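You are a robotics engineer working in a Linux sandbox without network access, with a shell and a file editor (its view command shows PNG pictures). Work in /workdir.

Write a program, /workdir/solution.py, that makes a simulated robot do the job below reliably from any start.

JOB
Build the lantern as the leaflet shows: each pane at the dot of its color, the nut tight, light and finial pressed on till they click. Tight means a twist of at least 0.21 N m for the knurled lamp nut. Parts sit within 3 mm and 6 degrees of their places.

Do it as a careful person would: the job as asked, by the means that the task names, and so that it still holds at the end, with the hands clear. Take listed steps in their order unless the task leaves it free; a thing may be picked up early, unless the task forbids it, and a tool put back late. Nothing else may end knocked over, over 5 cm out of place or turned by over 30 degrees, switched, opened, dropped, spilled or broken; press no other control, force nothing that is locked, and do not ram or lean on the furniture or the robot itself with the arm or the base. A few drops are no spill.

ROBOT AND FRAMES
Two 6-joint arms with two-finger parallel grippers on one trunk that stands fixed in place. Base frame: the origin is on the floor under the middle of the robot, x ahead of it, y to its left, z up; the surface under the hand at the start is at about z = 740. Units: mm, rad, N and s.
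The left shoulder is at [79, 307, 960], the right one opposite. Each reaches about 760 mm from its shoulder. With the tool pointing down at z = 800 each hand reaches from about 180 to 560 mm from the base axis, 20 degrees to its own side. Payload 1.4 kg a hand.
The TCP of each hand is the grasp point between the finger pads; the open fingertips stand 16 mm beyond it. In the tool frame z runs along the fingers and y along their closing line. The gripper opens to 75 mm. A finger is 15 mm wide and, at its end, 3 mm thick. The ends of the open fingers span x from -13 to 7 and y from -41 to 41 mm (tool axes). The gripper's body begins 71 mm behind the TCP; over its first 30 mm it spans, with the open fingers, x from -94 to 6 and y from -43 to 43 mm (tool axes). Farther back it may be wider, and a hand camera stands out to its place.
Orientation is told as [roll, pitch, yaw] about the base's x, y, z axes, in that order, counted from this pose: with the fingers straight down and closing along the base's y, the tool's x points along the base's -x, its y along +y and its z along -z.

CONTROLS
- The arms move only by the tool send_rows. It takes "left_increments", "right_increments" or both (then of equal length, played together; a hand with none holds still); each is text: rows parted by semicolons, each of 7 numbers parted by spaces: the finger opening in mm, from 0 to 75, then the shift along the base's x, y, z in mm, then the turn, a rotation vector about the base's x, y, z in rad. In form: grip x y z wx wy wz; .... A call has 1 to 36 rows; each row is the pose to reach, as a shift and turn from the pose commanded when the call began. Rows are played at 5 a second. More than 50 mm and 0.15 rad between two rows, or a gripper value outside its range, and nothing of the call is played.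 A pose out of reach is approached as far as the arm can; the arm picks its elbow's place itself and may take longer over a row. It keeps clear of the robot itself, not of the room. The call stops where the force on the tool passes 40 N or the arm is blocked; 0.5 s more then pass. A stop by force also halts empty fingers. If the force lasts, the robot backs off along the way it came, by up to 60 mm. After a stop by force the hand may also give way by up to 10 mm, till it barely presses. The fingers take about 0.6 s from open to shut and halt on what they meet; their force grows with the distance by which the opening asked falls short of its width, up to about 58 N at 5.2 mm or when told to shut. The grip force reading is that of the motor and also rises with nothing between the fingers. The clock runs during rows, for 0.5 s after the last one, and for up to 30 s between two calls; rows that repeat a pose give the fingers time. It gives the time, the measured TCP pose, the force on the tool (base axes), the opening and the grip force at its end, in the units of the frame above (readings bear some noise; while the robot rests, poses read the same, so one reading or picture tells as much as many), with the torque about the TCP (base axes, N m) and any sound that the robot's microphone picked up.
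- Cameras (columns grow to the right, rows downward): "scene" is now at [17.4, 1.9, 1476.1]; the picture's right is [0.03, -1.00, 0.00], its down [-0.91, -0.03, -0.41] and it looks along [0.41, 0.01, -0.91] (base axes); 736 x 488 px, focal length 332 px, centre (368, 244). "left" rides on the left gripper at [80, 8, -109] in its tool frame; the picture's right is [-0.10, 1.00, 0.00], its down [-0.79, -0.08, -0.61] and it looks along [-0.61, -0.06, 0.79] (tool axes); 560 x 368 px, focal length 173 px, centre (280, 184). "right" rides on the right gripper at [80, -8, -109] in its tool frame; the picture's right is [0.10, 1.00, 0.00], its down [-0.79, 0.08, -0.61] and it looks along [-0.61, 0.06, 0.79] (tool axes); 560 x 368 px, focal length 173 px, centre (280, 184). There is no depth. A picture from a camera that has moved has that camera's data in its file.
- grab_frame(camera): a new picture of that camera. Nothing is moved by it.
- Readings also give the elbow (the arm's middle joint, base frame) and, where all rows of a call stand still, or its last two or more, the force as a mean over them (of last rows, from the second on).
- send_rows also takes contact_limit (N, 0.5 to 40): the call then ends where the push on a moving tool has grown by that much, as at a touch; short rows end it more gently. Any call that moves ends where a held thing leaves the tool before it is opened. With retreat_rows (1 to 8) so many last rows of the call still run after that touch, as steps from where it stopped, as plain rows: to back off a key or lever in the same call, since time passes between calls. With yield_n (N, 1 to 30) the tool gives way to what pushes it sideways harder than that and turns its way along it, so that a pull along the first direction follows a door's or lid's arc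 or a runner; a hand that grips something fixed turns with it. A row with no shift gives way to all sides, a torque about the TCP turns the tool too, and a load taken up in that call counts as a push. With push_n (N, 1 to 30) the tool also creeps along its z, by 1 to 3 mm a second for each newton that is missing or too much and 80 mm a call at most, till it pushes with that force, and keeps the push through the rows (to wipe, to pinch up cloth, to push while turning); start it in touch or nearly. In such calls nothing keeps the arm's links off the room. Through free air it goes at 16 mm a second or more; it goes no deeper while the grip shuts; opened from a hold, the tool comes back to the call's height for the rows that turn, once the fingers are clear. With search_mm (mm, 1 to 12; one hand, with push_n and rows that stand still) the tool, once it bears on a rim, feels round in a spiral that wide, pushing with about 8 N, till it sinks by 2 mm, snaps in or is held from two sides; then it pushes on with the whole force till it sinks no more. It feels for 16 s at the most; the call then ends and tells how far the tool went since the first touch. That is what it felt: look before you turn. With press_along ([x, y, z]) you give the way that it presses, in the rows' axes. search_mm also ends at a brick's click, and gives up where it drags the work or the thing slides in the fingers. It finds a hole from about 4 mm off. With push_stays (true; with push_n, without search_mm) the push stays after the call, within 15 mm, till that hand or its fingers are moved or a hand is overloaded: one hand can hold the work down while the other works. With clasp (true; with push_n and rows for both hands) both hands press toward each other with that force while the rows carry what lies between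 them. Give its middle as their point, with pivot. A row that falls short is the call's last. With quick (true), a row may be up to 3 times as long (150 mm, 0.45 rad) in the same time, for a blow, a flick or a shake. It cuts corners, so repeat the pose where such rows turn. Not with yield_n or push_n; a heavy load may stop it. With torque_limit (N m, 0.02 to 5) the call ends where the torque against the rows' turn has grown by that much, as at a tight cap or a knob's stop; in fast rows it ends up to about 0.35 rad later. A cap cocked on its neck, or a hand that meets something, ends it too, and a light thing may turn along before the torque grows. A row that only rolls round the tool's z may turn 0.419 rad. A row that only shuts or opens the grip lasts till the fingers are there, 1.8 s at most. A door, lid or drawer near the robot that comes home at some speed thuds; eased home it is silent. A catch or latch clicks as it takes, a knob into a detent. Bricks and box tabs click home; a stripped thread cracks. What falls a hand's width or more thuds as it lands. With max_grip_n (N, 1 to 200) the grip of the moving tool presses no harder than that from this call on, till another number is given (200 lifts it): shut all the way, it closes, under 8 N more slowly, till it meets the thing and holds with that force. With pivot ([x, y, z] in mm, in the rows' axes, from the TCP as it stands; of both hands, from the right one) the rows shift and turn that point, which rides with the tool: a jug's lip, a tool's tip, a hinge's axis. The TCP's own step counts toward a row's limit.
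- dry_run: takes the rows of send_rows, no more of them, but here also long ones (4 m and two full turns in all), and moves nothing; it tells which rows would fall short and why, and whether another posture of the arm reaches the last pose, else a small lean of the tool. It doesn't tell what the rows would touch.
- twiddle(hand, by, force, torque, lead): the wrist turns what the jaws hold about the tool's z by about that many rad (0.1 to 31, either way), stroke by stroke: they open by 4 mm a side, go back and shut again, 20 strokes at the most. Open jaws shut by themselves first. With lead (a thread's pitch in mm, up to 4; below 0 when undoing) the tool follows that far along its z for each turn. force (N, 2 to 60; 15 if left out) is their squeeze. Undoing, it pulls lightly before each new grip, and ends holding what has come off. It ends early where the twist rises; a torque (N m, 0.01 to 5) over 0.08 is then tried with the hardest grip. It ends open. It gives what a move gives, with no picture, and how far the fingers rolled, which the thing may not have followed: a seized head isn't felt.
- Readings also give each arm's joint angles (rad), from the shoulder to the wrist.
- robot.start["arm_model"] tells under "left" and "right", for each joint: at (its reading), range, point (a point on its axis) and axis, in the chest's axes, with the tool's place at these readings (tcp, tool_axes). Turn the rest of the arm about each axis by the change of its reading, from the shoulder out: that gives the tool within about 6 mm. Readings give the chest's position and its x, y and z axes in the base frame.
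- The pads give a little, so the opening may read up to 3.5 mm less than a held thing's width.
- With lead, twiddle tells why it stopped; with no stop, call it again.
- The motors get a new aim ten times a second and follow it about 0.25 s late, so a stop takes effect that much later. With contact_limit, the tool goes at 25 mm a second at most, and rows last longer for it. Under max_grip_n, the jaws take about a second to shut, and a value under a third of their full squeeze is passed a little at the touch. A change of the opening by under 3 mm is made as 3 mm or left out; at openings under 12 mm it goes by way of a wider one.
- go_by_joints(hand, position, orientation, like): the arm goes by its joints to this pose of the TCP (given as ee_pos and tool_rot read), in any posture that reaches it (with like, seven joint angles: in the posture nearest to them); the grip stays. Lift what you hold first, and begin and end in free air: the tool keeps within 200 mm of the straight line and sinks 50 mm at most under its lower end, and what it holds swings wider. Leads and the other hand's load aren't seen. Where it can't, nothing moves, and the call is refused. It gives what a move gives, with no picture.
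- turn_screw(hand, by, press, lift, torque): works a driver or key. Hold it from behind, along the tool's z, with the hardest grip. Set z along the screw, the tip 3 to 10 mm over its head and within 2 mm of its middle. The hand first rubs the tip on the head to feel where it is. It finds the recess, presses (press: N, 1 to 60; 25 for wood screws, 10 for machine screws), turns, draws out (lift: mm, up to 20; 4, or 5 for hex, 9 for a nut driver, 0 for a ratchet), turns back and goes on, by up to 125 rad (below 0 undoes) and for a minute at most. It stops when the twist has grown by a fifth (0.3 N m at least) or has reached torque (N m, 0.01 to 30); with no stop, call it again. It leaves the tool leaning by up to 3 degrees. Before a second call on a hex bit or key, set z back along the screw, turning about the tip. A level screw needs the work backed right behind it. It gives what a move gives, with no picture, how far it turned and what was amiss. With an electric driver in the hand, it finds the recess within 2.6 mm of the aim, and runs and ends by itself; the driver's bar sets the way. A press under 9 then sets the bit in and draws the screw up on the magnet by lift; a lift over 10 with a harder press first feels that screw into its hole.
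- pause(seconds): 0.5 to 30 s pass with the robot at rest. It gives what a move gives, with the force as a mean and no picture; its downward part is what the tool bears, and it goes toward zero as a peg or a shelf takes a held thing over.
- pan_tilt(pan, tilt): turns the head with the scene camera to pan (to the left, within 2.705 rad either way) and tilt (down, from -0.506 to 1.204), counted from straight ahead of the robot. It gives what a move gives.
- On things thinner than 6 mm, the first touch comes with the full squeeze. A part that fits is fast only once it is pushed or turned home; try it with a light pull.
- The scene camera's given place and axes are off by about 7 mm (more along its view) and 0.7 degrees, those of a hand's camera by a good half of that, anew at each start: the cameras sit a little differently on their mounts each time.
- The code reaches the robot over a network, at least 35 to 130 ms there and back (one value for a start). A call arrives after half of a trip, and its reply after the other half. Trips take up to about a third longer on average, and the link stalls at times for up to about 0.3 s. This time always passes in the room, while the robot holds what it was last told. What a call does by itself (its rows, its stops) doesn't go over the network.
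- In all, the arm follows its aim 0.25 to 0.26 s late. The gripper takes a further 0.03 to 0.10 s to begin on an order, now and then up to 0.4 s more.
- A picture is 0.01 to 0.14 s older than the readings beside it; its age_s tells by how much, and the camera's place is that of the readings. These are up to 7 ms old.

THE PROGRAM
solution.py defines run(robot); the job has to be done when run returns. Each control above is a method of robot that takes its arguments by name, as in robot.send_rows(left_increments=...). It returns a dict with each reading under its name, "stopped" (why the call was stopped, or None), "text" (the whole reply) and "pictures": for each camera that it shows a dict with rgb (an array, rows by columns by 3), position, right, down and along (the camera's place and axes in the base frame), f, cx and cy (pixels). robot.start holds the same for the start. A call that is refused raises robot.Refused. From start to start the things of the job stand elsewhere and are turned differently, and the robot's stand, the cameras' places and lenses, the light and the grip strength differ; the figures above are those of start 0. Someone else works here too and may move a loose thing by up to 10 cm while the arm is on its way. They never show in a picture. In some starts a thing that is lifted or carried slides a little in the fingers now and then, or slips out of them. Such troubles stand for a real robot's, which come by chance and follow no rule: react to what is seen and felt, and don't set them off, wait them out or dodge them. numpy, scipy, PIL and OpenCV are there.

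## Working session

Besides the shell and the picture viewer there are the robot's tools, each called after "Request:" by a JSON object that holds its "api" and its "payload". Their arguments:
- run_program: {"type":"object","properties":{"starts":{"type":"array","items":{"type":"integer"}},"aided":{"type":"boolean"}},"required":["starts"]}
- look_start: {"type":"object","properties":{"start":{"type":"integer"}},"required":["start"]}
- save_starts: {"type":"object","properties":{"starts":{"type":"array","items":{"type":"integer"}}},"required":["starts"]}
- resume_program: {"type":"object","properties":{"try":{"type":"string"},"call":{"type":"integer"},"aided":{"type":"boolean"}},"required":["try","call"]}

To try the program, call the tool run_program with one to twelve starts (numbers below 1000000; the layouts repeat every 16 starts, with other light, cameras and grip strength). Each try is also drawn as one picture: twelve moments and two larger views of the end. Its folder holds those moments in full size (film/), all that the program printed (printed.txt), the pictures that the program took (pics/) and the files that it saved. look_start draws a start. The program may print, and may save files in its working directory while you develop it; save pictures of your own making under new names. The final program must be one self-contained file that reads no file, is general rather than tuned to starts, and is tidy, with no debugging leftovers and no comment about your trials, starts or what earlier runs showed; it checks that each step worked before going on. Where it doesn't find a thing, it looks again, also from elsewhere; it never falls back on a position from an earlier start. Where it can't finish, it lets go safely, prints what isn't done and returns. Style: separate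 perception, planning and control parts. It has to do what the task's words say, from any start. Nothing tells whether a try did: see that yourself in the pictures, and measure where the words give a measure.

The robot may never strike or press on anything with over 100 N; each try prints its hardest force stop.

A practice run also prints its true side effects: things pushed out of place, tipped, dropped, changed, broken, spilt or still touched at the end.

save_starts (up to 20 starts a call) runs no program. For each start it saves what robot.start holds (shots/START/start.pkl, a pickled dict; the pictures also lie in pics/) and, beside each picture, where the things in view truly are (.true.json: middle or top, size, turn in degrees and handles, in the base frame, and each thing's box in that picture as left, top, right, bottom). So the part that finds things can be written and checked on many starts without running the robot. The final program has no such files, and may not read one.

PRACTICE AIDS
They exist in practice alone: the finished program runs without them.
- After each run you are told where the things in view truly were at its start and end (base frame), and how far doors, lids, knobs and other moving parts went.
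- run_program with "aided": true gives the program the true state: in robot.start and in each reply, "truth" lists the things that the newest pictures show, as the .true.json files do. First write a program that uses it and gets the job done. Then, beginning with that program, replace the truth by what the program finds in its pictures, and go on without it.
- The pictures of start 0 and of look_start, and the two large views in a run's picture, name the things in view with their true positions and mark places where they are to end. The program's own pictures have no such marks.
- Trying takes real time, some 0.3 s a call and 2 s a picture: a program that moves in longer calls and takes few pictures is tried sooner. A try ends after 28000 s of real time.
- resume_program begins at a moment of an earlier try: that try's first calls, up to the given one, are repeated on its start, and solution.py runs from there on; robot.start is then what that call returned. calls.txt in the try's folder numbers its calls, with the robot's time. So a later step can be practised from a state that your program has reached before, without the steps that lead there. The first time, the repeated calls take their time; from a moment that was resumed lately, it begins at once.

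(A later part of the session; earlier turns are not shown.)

```bash
cd /workdir; cat dev/p8_skills.py dev/x1.py dev/bench.py dev/rec.py dev/lib.py dev/load.py dev/tr.sh; cat solution.py
```

```text
# =============================================================================
# Control: what the two arms do together.
# =============================================================================

class Crew:
    """Moves, picks and places; while one hand works, the other one's camera watches from the side."""

    HOVER = 50.0
    SHOWS = 0.42

    def __init__(self, world):
        self.world = world

    def go(self, arm, tool, gap=None, make_way=True):
        gap = arm.grip if gap is None else gap
        legs = plan_route(self.world, arm, tool, arm.gap if arm.load else max(gap, arm.gap))
        if legs is None and make_way:
            self.park(self.world.other(arm))
            return self.go(arm, tool, gap, False)
        if legs is None:
            raise Trouble(f"no free way for the {arm.name} arm")
        arm.follow(legs, 220, grip=gap)

    def park(self, arm):
        self.go(arm, tool_pose((230, 400 * arm.side, 1030), 20 * DEG * arm.side, 25 * DEG), make_way=False)

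    def pick(self, arm, thing, grip, tool):
        """Take the thing with the tool at about this pose, and lift it."""
        self.go(arm, shifted(tool, UP * self.HOVER), grip.opening)
        round_one = HANDLING[thing.kind].turns > 6 and lean_of(thing.pose) < 0.3
        for radius in (8.0, 3.0):
            motion, fit = locate([arm.picture()], [thing], self.world.standing(), radius, 0.0 if round_one else radius * DEG)
            note('located', thing.name, fit.quality(), fit.counts, difference(motion @ thing.pose, thing.pose))
            if fit.quality() < self.SHOWS:
                raise Trouble(f"the {thing.name} is not where it was")
            pose = motion @ thing.pose
            tool = shifted(tool, (pose - thing.pose)[:3, 3]) if round_one else motion @ tool
            thing.pose = pose
            if radius > 5:
                arm.glide(shifted(tool, UP * self.HOVER * 0.6), 80)
                arm.glide(shifted(tool, UP * 10), 60)
                arm.glide(tool, 25)
        note('miss', difference(tool, arm.pose)[:3])
        arm.set_grip(0, max_grip_n=HANDLING[thing.kind].squeeze)
        note('shut', brief(arm))
        arm.load, arm.width, arm.in_tool = thing, arm.gap, inverse(arm.pose) @ thing.pose
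        arm.in_tool[1, 3] = inverse(grip.pose)[1, 3]
        arm.glide(shifted(arm.pose, UP * self.HOVER), 80)
        in_tool, _, fit = fit_load([arm.picture()], thing.kind, arm.in_tool, arm.model.mount(), [], self.world.standing())
        note('in hand', fit.quality(), fit.counts, difference(in_tool, arm.in_tool), brief(arm))
        arm.in_tool = in_tool

    def watch(self, arm, tool, points):
        """Bring the other hand's camera to where it sees these points from the side of the worker's own."""
        world, watcher = self.world, self.world.other(arm)
        own = azimuth(points.mean(axis=0) - (tool @ arm.model.mount())[:3, 3])
        rays = [(turn, down * DEG, 2.5 * abs(math.cos(turn - own)) + abs(down - 28) / 30)
                for turn in np.arange(-140, 141, 20) * DEG for down in (15, 28, 40, 55)]
        others = world.arm_balls(arm, arm.model.joints(np.array([tool, arm.pose]))[0], arm.gap + 20, arm.carried)
        blockers = [(Hand.shape(arm.side, round(arm.gap)), tool)]
        for spot in itertools.islice(viewpoints(world, watcher, points, rays, (150, 190, 240, 300), world.lantern[:1],
                                                others, blockers), 6):
            if plan_route(world, watcher, spot, watcher.gap):
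                note('watch from', spot[:3, 3])
                return self.go(watcher, spot, make_way=False)
        note('no watcher')

    def measure(self, arm, slide=2.5):
        """See how the held part stands to the lantern. Gives the motion from the reckoned tool to the true one."""
        world, mount = self.world, arm.model.mount()
        views = [arm.picture(), world.other(arm).picture()]
        views[1].blockers.append((Hand.shape(arm.side, round(arm.gap)), inverse(views[1].pose) @ views[0].tool, 3.0))
        dump('measure', world, arm, views)
        things = world.standing() + [Thing(arm.load.kind, views[0].tool @ arm.in_tool)]
        motion, fit = locate(views, world.lantern, things, 7.0, 3 * DEG)
        shift = difference(motion @ world.lantern[0].pose, world.lantern[0].pose)
        world.move(world.lantern, motion)
        shown = [register(view, world.lantern, things) for view in views]
        in_tool, tool, fit2 = fit_load(views, arm.load.kind, arm.in_tool, mount, world.lantern, world.standing(), slide)
        note('  lantern', shift[[0, 1, 2, 5]], fit.quality(), 'reg', np.array(shown), 'part', np.array(fit2.support[:2]), fit2.counts[:2],
             'dG', difference(in_tool, arm.in_tool), 'drift', difference(tool, views[0].tool)[:3])
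        arm.in_tool = in_tool
        return tool @ inverse(views[0].tool)

    def align(self, arm, place, tip, tolerance, tries=5):
        """Bring the held part to a place on the lantern, till its tip is seen to be right."""
        drift = np.eye(4)
        for attempt in range(tries):
            goal = self.world.lantern[0].pose @ place
            if attempt:
                arm.settle(inverse(drift) @ goal @ inverse(arm.in_tool), apply(arm.in_tool, tip), 0.8 * tolerance)
            drift = self.measure(arm, 2.5 if attempt else 6.0)
            pose, goal = drift @ arm.pose @ arm.in_tool, self.world.lantern[0].pose @ place
            miss = apply(pose, tip) - apply(goal, tip)
            note('align', miss, difference(pose, goal)[3:] / DEG)
            if length(miss[:2]) < tolerance * (1 + attempt / tries) and abs(miss[2]) < 2:
                break
        return drift

    def bring(self, arm, place, entry, tip):
        """Carry the held part to just above its place; gives the place as turned to suit the arm."""
        world, thing, base = self.world, arm.load, self.world.lantern[0]
        reach = best_reach(world, arm, thing, base.pose @ place, Grip(inverse(arm.in_tool), arm.width), entry + 25)
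        if reach is None:
            raise Trouble(f"the {thing.name} cannot be set down in this grip")
        tool = reach[1]
        place = inverse(base.pose) @ tool @ arm.in_tool
        self.go(arm, shifted(tool, UP * (entry + 25)))
        point = apply(shifted(base.pose @ place, UP * entry), tip)
        self.watch(arm, shifted(tool, UP * (entry + 4)), point + np.array(list(itertools.product((-12, 12), (-12, 12), (0, 14)))))
        arm.glide(shifted(tool, UP * (entry + 9)), 50)
        return place

    def release(self, arm, rise=HOVER, wider=16.0):
        thing, arm.load = arm.load, None
        thing.pose = arm.pose @ arm.in_tool
        arm.set_grip(arm.gap + wider, max_grip_n=200)
        arm.glide(shifted(arm.pose, UP * rise), 80)
        return thing
"""exploration helpers"""
def fit_mount(view,cal,gap):
    shape=Shape(); full=Hand.shape(cal.side,gap); shape._edge(full.points,full.tangents)
    grid=np.array(list(itertools.product(np.arange(-8,8.1,.7),np.arange(-8,8.1,.7),np.arange(-10,10.1,2))))
    M=cal.MOUNTS[cal.side]; P=np.tile(inverse(M),(len(grid),1,1)); P[:,:3,3]-=grid
    g=grid[view.match(shape.points,shape.tangents,P).argmax()]
    return fit_edges([(view,shape,[])],lambda x:[inverse(M@frame(x[:3],x[3:]))],cal.SPREAD[12:18],np.r_[g,0,0,0],(2,1.5,1.2,1.2))
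def sight(view,B,wide):
    T0=inverse(view.pose)@B; P,Tg=view.edges(BASE,T0)
    g=np.arange(-wide,wide+.1,0.5)*DEG
    H=np.array([frame(turn=(a,b,c))@T0 for a in g for b in g for c in((-.05,0,.05) if wide>4 else (0,))])
    T1=H[view.match(P[::2],Tg[::2],H).argmax()]
    f=fit_edges([(view,BASE,[])],lambda x:[nudged(T1,x)],[10,10,10,.1,.1,.1],reaches=(5,4,3,2,1.5,1.2))
    return nudged(T1,f.values),f
def radial(arm,p): return azimuth(np.asarray(p)[:2]-arm.model.linkage.root[:2])
def jmove(arm,T,speed=200):
    q,m=arm.model.joints(T); assert m>0,('unreachable',T[:3,3],m)
    return arm.follow([np.linspace(arm.angles,q,40)],speed)
def park(arm): jmove(arm,tool_pose((200,500*arm.side,1020),55*DEG*arm.side,10*DEG))
def calibrate(arm,B,note):
    r=radial(arm,B[:3,3])
    for k,(back,z,rel,tilt) in enumerate([(60,1000,0,25),(40,990,-50,25),(40,990,50,25),(0,990,0,45),(130,980,0,5),(100,930,-40,30),(100,930,40,30),(90,900,0,45),(90,900,60,15),(90,900,-60,15)]):
        h=r+rel*DEG; p=B[:3,3]-heading(r if rel==0 else r+rel*DEG*.5)*back; p[2]=z
        T=tool_pose(p,h,tilt*DEG)
        if arm.model.joints(T)[1]<0.05: note('skip',k); continue
        jmove(arm,T) if k==0 else arm.glide(T,200)
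        v=arm.picture(); T,f=sight(v,B,9 if k<2 else 4)
        d=difference(v.pose@T,B); note(arm.name,k,'%.2f'%f.support[0],d[:3].round(1),(d[3:]/DEG).round(2))
        if f.support[0]>0.45: arm.model.learn(v.angles,T,B)
    T=arm.pose; arm.glide(shifted(T,UP*(1000-T[2,3])-heading(r)*30),200)
def setup(robot,bxy):
    link=Link(robot); A={h:Arm(link,h) for h in SIDES}; B=upright([*bxy,BASE_TOP])
    for h,a in A.items():
        f=fit_mount(View(robot.start['pictures'][h]),a.model,75); a.model.set_mount(f.values,f.covariance); park(a)
    for a in A.values(): calibrate(a,B,robot.note); park(a)
    return link,A,B
def save(robot,A,B,**kw):
    pickle.dump(dict(n=robot.n,B=B,arms={h:{k:v for k,v in a.__dict__.items() if k!='link'} for h,a in A.items()},**kw),open('ck%d.pkl'%robot.n,'wb')); robot.note('checkpoint')
def restore(robot,path):
    d=pickle.load(open(path,'rb')); robot.n=d['n']; link=Link(robot); A={}
    for h,s in d['arms'].items(): A[h]=Arm.__new__(Arm); A[h].__dict__=s; A[h].link=link; s.setdefault('load',None); s.setdefault('in_tool',None); s.setdefault('width',0)
    return link,A,d['B'],d
def cam_at(arm,target,dist,yaw,tilt,below):
    """tool pose whose camera sees target at dist, along a ray 'below' deg from the vertical"""
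    T=tool_pose((0,0,0),yaw*DEG,tilt*DEG); ray=heading(yaw*DEG)*math.sin(below*DEG)-UP*math.cos(below*DEG)
    return shifted(T,np.array(target)-ray*dist-(T@arm.model.mount())[:3,3])
def hop(arm,T,z=900,speed=200):
    P=arm.pose; z=max(z,T[2,3],P[2,3]); W=[P,shifted(P,UP*(z-P[2,3])),shifted(T,UP*(z-T[2,3])),T]
    q,m=arm.model.joints(np.concatenate([straight_line(a,b) for a,b in zip(W,W[1:])]))
    if m.min()<0.02: return 'unreachable'
    return arm.follow(q,speed)
def brief(arm,r=None):
    r=r or arm.link.readings; h=arm.name
    return 'p %s F %s T %s gap %.1f/%.0f %s'%(arm.pose[:3,3].round(1),np.round(r.get(h+'_mean force',r[h+'_wrist_force']),1),np.round(r[h+'_ft_torque'],2),arm.gap,r[h+'_grip_force'],extra(r))
def extra(r):
    return ' | '.join(l for l in r['text'].split('\n') if not l.startswith(('left_','right_','clock','chest','head','left joints','right joints')))
def hold(arm,n=3,**kw): return arm.send(np.tile(arm.angles,(n,1)),**kw)
def cam_pose(arm,cam,yaw,tilt):
    T=tool_pose((0,0,0),yaw*DEG,tilt*DEG); return shifted(T,np.array(cam)-(T@arm.model.mount())[:3,3])

def world0(A,B):
    W=World(); W.arms=list(A.values()); T=W.things
    T.append(Thing('base',B)); W.lantern=[T[-1]]
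    for k,p in dict(light=(319.7,-183.5),cap=(234.3,-110.4),nut=(235.9,-189.3),bead=(396.2,-387),tube=(510.4,-386.2)).items(): T.append(Thing(k,upright((*p,739.5))))
    T.append(Thing('roof',upright((253.2,249.7,739.5),-30.6*DEG)))
    d=unit([-0.9,0.43,0]); T.append(Thing('finial',frame((201.5,-337,748.3),np.column_stack([np.cross(UP,d),UP,d]))))
    R=upright((448.2,200.2,739.5),-75.9*DEG); T.append(Thing('post rack',R))
    for x in (-48,0,48):
        for y in (-24,24): T.append(Thing('post',R@upright((x,y,23.3),120*DEG)))
    R=upright((432.9,-228.2,739.5),12.2*DEG); T.append(Thing('pane rack',R))
    for k,c in enumerate('orange purple green red blue yellow'.split()): T.append(Thing('pane',R@upright((0,85-34*k,6)),c))
    T.append(Thing('leaflet',np.eye(4),shape=Shape().box((600,-420,740),(800,120,1020))))
    return W
def keep(robot,A,B,W,**kw):
    pickle.dump(dict(n=robot.n,B=B,lantern=[W.things.index(t) for t in W.lantern],things=[(t.kind,t.pose,t.name,None if t.kind in SHAPES else t.shape) for t in W.things[1:]],arms={h:{k:(v if k!='load' or v is None else W.things.index(v)) for k,v in a.__dict__.items() if k!='link'} for h,a in A.items()},**kw),open('ck%d.pkl'%robot.n,'wb')); robot.note('checkpoint')
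def back(robot,path):
    link,A,B,d=restore(robot,path); W=World(); W.arms=list(A.values()); W.things+=[Thing(*t) for t in d['things']]
    W.lantern=[W.things[k] for k in d['lantern']]
    for a in A.values(): a.load=a.load and W.things[a.load]
    return link,A,B,W,d
def tilt_of(g): return math.atan2(math.hypot(*g[:2,2]),-g[2,2])/DEG

def plan(W,A,t,goal,rise,arms=None,tilts=None):
    for g in grips_of(t.kind):
        if tilts and round(tilt_of(g.pose)) not in tilts: continue
        for a in arms or A.values():
            p=best_reach(W,a,t,t.pose,g,50); q=p and best_reach(W,a,t,goal,g,rise)
            if q: return a,g,p[1]
_R=[None]
def note(*a):
    if _R[0]: _R[0].note(*[np.round(x,2) if isinstance(x,(np.ndarray,float)) else x for x in a])
def begin(robot):
    _R[0]=rec.Recorder(robot); return _R[0]
def where(W,arm,D,place): return (inverse(W.lantern[0].pose@place)@D@arm.pose@arm.in_tool)[:3,3]
def dump(tag,W,arm,views):
    if _R[0]:
        d=dict(tag=tag,n=_R[0].n,things=[(t.kind,t.pose,t.name,None if t.kind in SHAPES else t.shape) for t in W.standing()[1:]],lantern=[W.standing()[1:].index(t) for t in W.lantern],
               kind=arm.load and arm.load.kind,in_tool=arm.in_tool,mount=arm.model.mount(),side=arm.side,gaps=(arm.gap,W.other(arm).gap),mounts=(arm.model.mount(),W.other(arm).model.mount()),poses=[v.pose for v in views],tools=[v.tool for v in views])
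        with open('dumps.pkl','ab') as f: pickle.dump(d,f)
def install(C,A,t,place,entry,arms=None,tip=(0,0,0),tol=0.7,tilts=None,force=0,gates=(),stop=False,rise=50,tries=5):
    W=C.world
    if not any(a.load for a in A.values()):
        arm,g,tool=plan(W,A,t,W.lantern[0].pose@place,entry+25,arms,tilts); note('PLAN',t.name,arm.name,tilt_of(g.pose))
        C.pick(arm,t,g,tool)
    arm=[a for a in A.values() if a.load][0]
    place=C.bring(arm,place,entry,tip)
    if stop: return arm,place
    for gate in (entry,*gates):
        if gate!=entry:
            note('sank',arm.sink(where(W,arm,D,place)[2]-gate-10))
        for k in range(tries):
            D=C.align(arm,shifted(place,UP*(gate+3.5)),tip,tol); h=where(W,arm,D,place)[2]
            d=arm.press(h-max(gate-6,1.5),3.5,step=2); note('enter',d,where(W,arm,D,place),brief(arm))
            if h-d<max(gate-4.5,2.5): break
            D=C.measure(arm); note('blocked',where(W,arm,D,place)); arm.glide(shifted(arm.pose,UP*9),40)
        else: raise Trouble('not in')
    h=where(W,arm,D,place)[2]
    if h>15: d=arm.sink(h-6); note('sank',d,where(W,arm,D,place),brief(arm))
    c=arm.link.clicks; d=arm.press(where(W,arm,D,place)[2]+(4 if force else -1),force or 4,lambda:arm.link.clicks>c,2); note('pressed',d,where(W,arm,D,place),brief(arm))
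    D=C.measure(arm); note('end',where(W,arm,D,place))
    C.release(arm,rise); t.pose=W.lantern[0].pose@place; W.lantern.append(t)
def pane_place(a): return upright(heading(a*DEG)*68*math.cos(30*DEG),(a+90)*DEG)
ANG=dict(orange=0,yellow=60,green=120,blue=180,purple=240,red=300)
"""offline replay of measurements"""
def loads(path):
    f=open(path,'rb')
    while True:
        try: yield pickle.load(f)
        except EOFError: return
def cases(run,tag='measure'):
    import rec
    L=rec.read(run)
    for d in loads(glob.glob(f'/workdir/runs/{run}*/dumps.pkl')[0]):
        if d['tag']!=tag: continue
        k=len(d['poses']); d['pics']=[list(L[d['n']-k+1+i][3]['pictures'].values())[0] for i in range(k)]; d['run']=run
        yield d
def scene(d):
    vs=[View(p) for p in d['pics']]
    for v,P,T,g,M,s in zip(vs,d['poses'],d['tools'],d['gaps'],d['mounts'],(d['side'],-d['side'])):
        v.pose=P.copy(); v.tool=T; v.blockers=[(Hand.shape(s,round(g)),inverse(M),1.5)]
    if len(vs)>1: vs[1].blockers.append((Hand.shape(d['side'],round(d['gaps'][0])),inverse(vs[1].pose)@vs[0].tool,2.0))
    things=[Thing(*t) for t in d['things']]
    return vs,things,[things[k] for k in d['lantern']]
def overlay(v,group,things,sc=2,half=None,centre=None,label=None):
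    im=cv2.resize(v.rgb[:,:,::-1].clip(0,255).astype(np.uint8),None,fx=sc,fy=sc,interpolation=cv2.INTER_CUBIC)
    for i,t in enumerate(group):
        P,_=outline_of(v,[t],things,9999)
        for p in v.project(P): cv2.circle(im,tuple(int(round(x)) for x in (p+0.5)*sc-0.5),1,(255,0,255) if i else (255,255,0),-1)
    if half:
        h=np.broadcast_to(half,2); c=np.clip(v.project(group[0].middle if centre is None else centre),h,v.size-h).astype(int); im=im[(c[1]-h[1])*sc:(c[1]+h[1])*sc,(c[0]-h[0])*sc:(c[0]+h[0])*sc].copy()
    im=im[::-1,::-1].copy() if v.focal<250 else im
    if label: cv2.putText(im,str(label),(3,14),0,0.5,(0,255,255),1)
    return im
"""dev: recording proxy"""
import pickle,time,numpy as np
class Recorder:
    def __init__(s,robot,n=0):
        s.robot=robot; s.start=robot.start; s.Refused=robot.Refused; s.n=n; s.f=open('log.pkl','wb'); s.t=open('trace.txt','w',buffering=1); s.last=robot.start; s.t0=time.time()
        pickle.dump(('start',n,{},robot.start),s.f)
    def note(s,*a):
        print('[%d]'%s.n,*a,file=s.t)
    def __getattr__(s,name):
        def call(**kw):
            s.n+=1
            try: r=getattr(s.robot,name)(**kw)
            except s.Refused as e:
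                s.note('REFUSED',name,e); raise
            pickle.dump((name,s.n,kw,r),s.f); s.f.flush()
            if 'clock' in r: s.last=r
            if r.get('stopped'): s.note('stopped:',r['stopped'])
            for l in r.get('text','').split('\n'):
                if 'sound' in l or 'heard' in l: s.note(l)
            return r
        return call
def read(run):
    import glob
    f=open(glob.glob(f'/workdir/runs/{run}*/log.pkl')[0],'rb'); L={}
    while True:
        try: e=pickle.load(f)
        except Exception: return L
        L[e[1]]=e
exec(open('/workdir/dev/load.py').read())
exec(compile(open('/workdir/dev/x1.py').read(),'/workdir/dev/x1.py','exec'))
exec(open('/workdir/dev/bench.py').read())
import rec
import os
for _f in sorted(os.listdir('/workdir/dev')):
    if _f[0]=='p' and _f[1].isdigit() and _f.endswith('.py'):
        exec(compile(open('/workdir/dev/'+_f).read(),'/workdir/dev/'+_f,'exec'))
exec(open('/workdir/dev/geo.py').read())
#!/bin/bash
# tr.sh run [pattern-to-exclude]
sed 's/  */ /g; s/\[ /\[/g; s/ \]/\]/g' /workdir/runs/$1*/trace.txt | grep -vE "${2:-^$}" | cut -c1-${3:-170}
import sys; sys.path.insert(0,'/workdir/dev')
from lib import *
def run(robot):
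    robot=begin(robot); seen={}
    for c in ('right','left','scene'):
        r=robot.grab_frame(camera=c)
        for t in r.get('truth',[]): note(c,t)
```

```bash
cd /workdir; cat dev/geo.py dev/mont.py; python - <<'E'
import json
d=json.load(open('/workdir/shots/2/pics/000_scene.true.json')) if __import__('os').path.exists('/workdir/shots/2/pics/000_scene.true.json') else None
print(json.dumps(d)[:2500])
E
ls shots/2 shots/2/pics; du -sh runs; df -h /workdir | tail -1
```

```text
"""dev helpers: shape refinement and drawing"""
import sys,pickle,time,glob
np.set_printoptions(precision=3,suppress=True,linewidth=200)
def raw_edges(sh,eye):
    s=sh.solids; sh.solids=s[:0]
    try: return sh.edges_from(eye)
    finally: sh.solids=s
def refine_shape(make,par,free,obs,iters=5,reach=1.6,pose_sd=(5,5,5,.1,.1,.1),prior=2.0,verbose=True):
    """obs: list of [view, T_in_camera, others]; poses are refined in place"""
    par=dict(par)
    for it in range(iters):
        sh=make(**par); shp=[make(**{**par,k:par[k]+0.002}) for k in free]
        H=np.eye(len(free))/prior**2; g=np.zeros(len(free)); keep=[]; allr=[]
        for o in obs:
            v,T=o[:2]; eye=inverse(T)[:3,3]
            P,Tg=raw_edges(sh,eye); loc=apply(T,P)
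            m=~sh.hides(P,eye,-0.1)&~v.blocked(loc)
            for s2,T2 in (o[2] if len(o)>2 else []):
                b=inverse(T2); m&=~s2.hides(apply(b,loc),b[:3,3],0.8)
            if m.sum()<8: keep.append(None); continue
            px=v.pixels(loc[m]); n=v.normals(loc[m],Tg[m]@T[:3,:3].T)
            off,cl=v.find_edges(px,n,reach); w=cl/(1+(off/(0.4*reach))**2)**2/0.4**2
            Jp=np.column_stack([((v.pixels(apply(nudged(T,d),P[m]))-px)*n).sum(1)/1e-4 for d in np.eye(6)*1e-4])
            Js=[]
            for s2 in shp:
                Q=raw_edges(s2,eye)[0]
                Js.append(((v.pixels(apply(T,Q[m]))-px)*n).sum(1)/0.002 if len(Q)==len(P) else np.zeros(m.sum()))
            Js=np.column_stack(Js); Js[np.abs(Js)>50]=0
            A=np.linalg.inv(Jp.T@(Jp*w[:,None])+np.diag(1/np.array(pose_sd)**2)); Bm=Jp.T@(Js*w[:,None]); bp=Jp.T@(w*off)
            H+=Js.T@(Js*w[:,None])-Bm.T@A@Bm; g+=Js.T@(w*off)-Bm.T@A@bp; keep.append((A,Bm,bp)); allr.append(off[cl>0.5])
        d=np.linalg.solve(H,g)
        for k,x in zip(free,d): par[k]+=x
        for o,k in zip(obs,keep):
            if k: o[1]=nudged(o[1],k[0]@(k[2]-k[1]@d))
    if verbose:
        sd=np.sqrt(np.diag(np.linalg.inv(H)))
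        print('mad %.3f'%np.median(np.abs(np.concatenate(allr))),' '.join('%s=%.2f(%.2f)'%(k,par[k],s) for k,s in zip(free,sd)))
    return par
def draw(view,items,sc=2,box=None,half=None,label=None):
    im=cv2.resize(view.rgb[:,:,::-1].clip(0,255).astype(np.uint8),None,fx=sc,fy=sc,interpolation=cv2.INTER_CUBIC)
    for i,(sh,T) in enumerate(items):
        P,_=view.edges(sh,T)
        for p in view.pixels(apply(T,P)): cv2.circle(im,tuple(int(round(v)) for v in (p+0.5)*sc-0.5),1,[(255,0,255),(255,255,0),(0,0,255)][i%3],-1)
    if half:
        c=view.pixels(apply(items[0][1],items[0][0].corners.mean(0))) if box is None else np.array(box)
        c=np.clip(c,half,view.size-half).astype(int); h=np.broadcast_to(half,2); box=(c[0]-h[0],c[1]-h[1],c[0]+h[0],c[1]+h[1])
    im=im if box is None else im[box[1]*sc:box[3]*sc,box[0]*sc:box[2]*sc].copy()
    if label: cv2.putText(im,str(label),(3,14),0,0.5,(0,255,255),1)
    return im
def sheet(name,ims,cols):
    h=max(t.shape[0] for t in ims); w=max(t.shape[1] for t in ims); rows=-(-len(ims)//cols)
    W=np.zeros((h*rows,w*cols,3),np.uint8)
    for i,t in enumerate(ims): W[i//cols*h:i//cols*h+t.shape[0],i%cols*w:i%cols*w+t.shape[1]]=t
    cv2.imwrite('/workdir/tmp/'+name+'.png',W)
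def pics(run): return {e[1]:e for e in pickle.load(open(glob.glob(f'/workdir/runs/{run}/log.pkl')[0],'rb')) if e[0]=='pic'}
def views(run,A,ns=None):
    """views of a recorded run with calibrated poses"""
    import rec; out={}
    for n,e in rec.read(run).items():
        if e[0]=='grab_frame' and (ns is None or n in ns):
            c=e[2]['camera']; v=View(e[3]['pictures'][c]); v.name=c
            if c!='scene':
                a=A[c]; v.angles=a['model'].linkage.joints(v.told@inverse(a['told_mount']))[0]; v.tool=a['model'].tool(v.angles); v.pose=v.tool@a['model'].mount()
                v.blockers=[(Hand.shape(a['side'],round(min(75,last[c+'_finger_gap']))),inverse(a['model'].mount()),1.5)]; v.readings=last
            out[n]=v
        elif 'clock' in e[3]: last=e[3]
    return out
def snap(v,shape,T,r=8,yaws=(0,),others=(),step=1.0,dz=(0,)):
    """world pose by xy search"""
    back=inverse(v.pose); P,Tg=v.edges(shape,back@T,[(s,back@p) for s,p in others]); g=np.arange(-r,r+.1,step)
    H=np.array([nudged(T,[a,b,z,0,0,c]) for a in g for b in g for c in yaws for z in dz]); return H[v.match(P,Tg,back@H).argmax()]
import sys,glob,cv2,numpy as np,pickle
sys.path.insert(0,'/workdir/dev'); import rec
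# mont.py out run cols scale x0,y0,x1,y1 n1 n2 ...   (a-b = all pictures in the range)
out,run,cols,sc,box=sys.argv[1:6]; cols=int(cols); sc=float(sc)
L={n:list(e[3]['pictures'].values())[0] for n,e in rec.read(run).items() if e[0]=='grab_frame'}
T=[]
for a in sys.argv[6:]:
  b=box
  if ':' in a: a,b=a.split(':')
  for n in ([k for k in L if int(a.split('-')[0])<=k<=int(a.split('-')[1])] if '-' in a else [int(a)]):
    im=L[n]['rgb'][:,:,::-1].copy()
    if b!='-':
        x0,y0,x1,y1=map(int,b.split(',')); im=im[y0:y1,x0:x1]
    im=cv2.resize(im,None,fx=sc,fy=sc,interpolation=cv2.INTER_CUBIC)
    cv2.putText(im,str(n),(3,16),0,0.6,(0,255,255),2); T.append(im)
h=max(t.shape[0] for t in T); w=max(t.shape[1] for t in T); rows=-(-len(T)//cols)
W=np.zeros((h*rows,w*cols,3),np.uint8)
for i,t in enumerate(T): W[i//cols*h:i//cols*h+t.shape[0],i%cols*w:i%cols*w+t.shape[1]]=t
cv2.imwrite('/workdir/tmp/'+out+'.png',W)
{"time_s": 0.0, "things": [{"name": "diffuser tube", "centre": [236.0, -234.0, 770.0], "size": [38.0, 38.0, 60.0], "yaw": -177.0, "tilt": 0, "foot_top_z": [740.0, 800.0], "box": [473, 305, 500, 330]}, {"name": "lantern post", "centre": [491.0, 266.0, 807.0], "size": [19.0, 22.0, 120.0], "yaw": -98.0, "tilt": 0, "foot_top_z": [747.0, 867.0], "box": [261, 172, 279, 204]}, {"name": "lantern post", "centre": [484.0, 218.0, 807.0], "size": [19.0, 22.0, 120.0], "yaw": -98.0, "tilt": 0, "foot_top_z": [747.0, 867.0], "box": [281, 176, 298, 208]}, {"name": "lantern post", "centre": [476.0, 171.0, 807.0], "size": [19.0, 22.0, 120.0], "yaw": -98.0, "tilt": 0, "foot_top_z": [747.0, 867.0], "box": [302, 180, 317, 211]}, {"name": "lantern post", "centre": [538.0, 259.0, 807.0], "size": [19.0, 22.0, 120.0], "yaw": -98.0, "tilt": 0, "foot_top_z": [747.0, 867.0], "box": [268, 156, 284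, 188]}, {"name": "lantern post", "centre": [531.0, 211.0, 807.0], "size": [19.0, 22.0, 120.0], "yaw": -98.0, "tilt": 0, "foot_top_z": [747.0, 867.0], "box": [288, 160, 303, 192]}, {"name": "lantern post", "centre": [524.0, 164.0, 807.0], "size": [19.0, 22.0, 120.0], "yaw": -98.0, "tilt": 0, "foot_top_z": [747.0, 867.0], "box": [309, 164, 322, 196]}, {"name": "red resin pane", "centre": [452.0, -266.0, 793.0], "size": [57.0, 4.0, 95.0], "yaw": 19.0, "tilt": 0, "foot_top_z": [746.0, 841.0], "box": [490, 207, 510, 241]}, {"name": "orange resin pane", "centre": [420.0, -170.0, 793.0], "size": [57.0, 4.0, 95.0], "yaw": 19.0, "tilt": 0, "foot_top_z": [746.0, 841.0], "box": [447, 212, 466, 250]}, {"name": "yellow resin pane", "centre": [474.0, -330.0, 793.0], "size": [57.0, 4.0, 95.0], "yaw": 19.0, "tilt": 0, "foot_top_z": [746.0, 841.0], "box": [520, 217, 527, 232]}, {"name": "green resin pane", "centre": [442.0, -234.0, 793.0], "size": [57.0, 4.0, 95.0], "yaw": 19.0, "tilt": 0, "foot_top_z": [746.0, 841.0], "box": [476, 216, 496, 244]}, {"name": "blue resin pane", "centre": [463.0, -298.0, 793.0], "size": [57.0, 4.0, 95.0], "yaw": 19.0, "tilt": 0, "foot_top_z": [746.0, 841.0], "box": [504, 210, 525, 238]}, {"name": "purple resin pane", "centre": [431.0, -202.0, 793.0], "size": [57.0, 4.0, 95.0], "yaw": 19.0, "tilt": 0, "foot_top_z": [746.0, 841.0], "box": [462, 209, 478, 247]}, {"name": "lantern roof", "centre": [319.0, 281.0, 751.0], "size": [176.0, 152.0, 22.0], "yaw": 162.0, "tilt": 0, "foot_top_z": [740.0, 762.0], "box": [216, 235, 294, 301]}, {"name": "roof cap", "centre": [591.0, 22.0, 745.0
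shots/2:
pics
start.pkl

shots/2/pics:
000_left.json
000_left.png
000_left.true.json
000_right.json
000_right.png
000_right.true.json
000_scene.json
000_scene.png
000_scene.true.json
870M	runs
/dev/vda        252G  2.4G   79G   3% /
```

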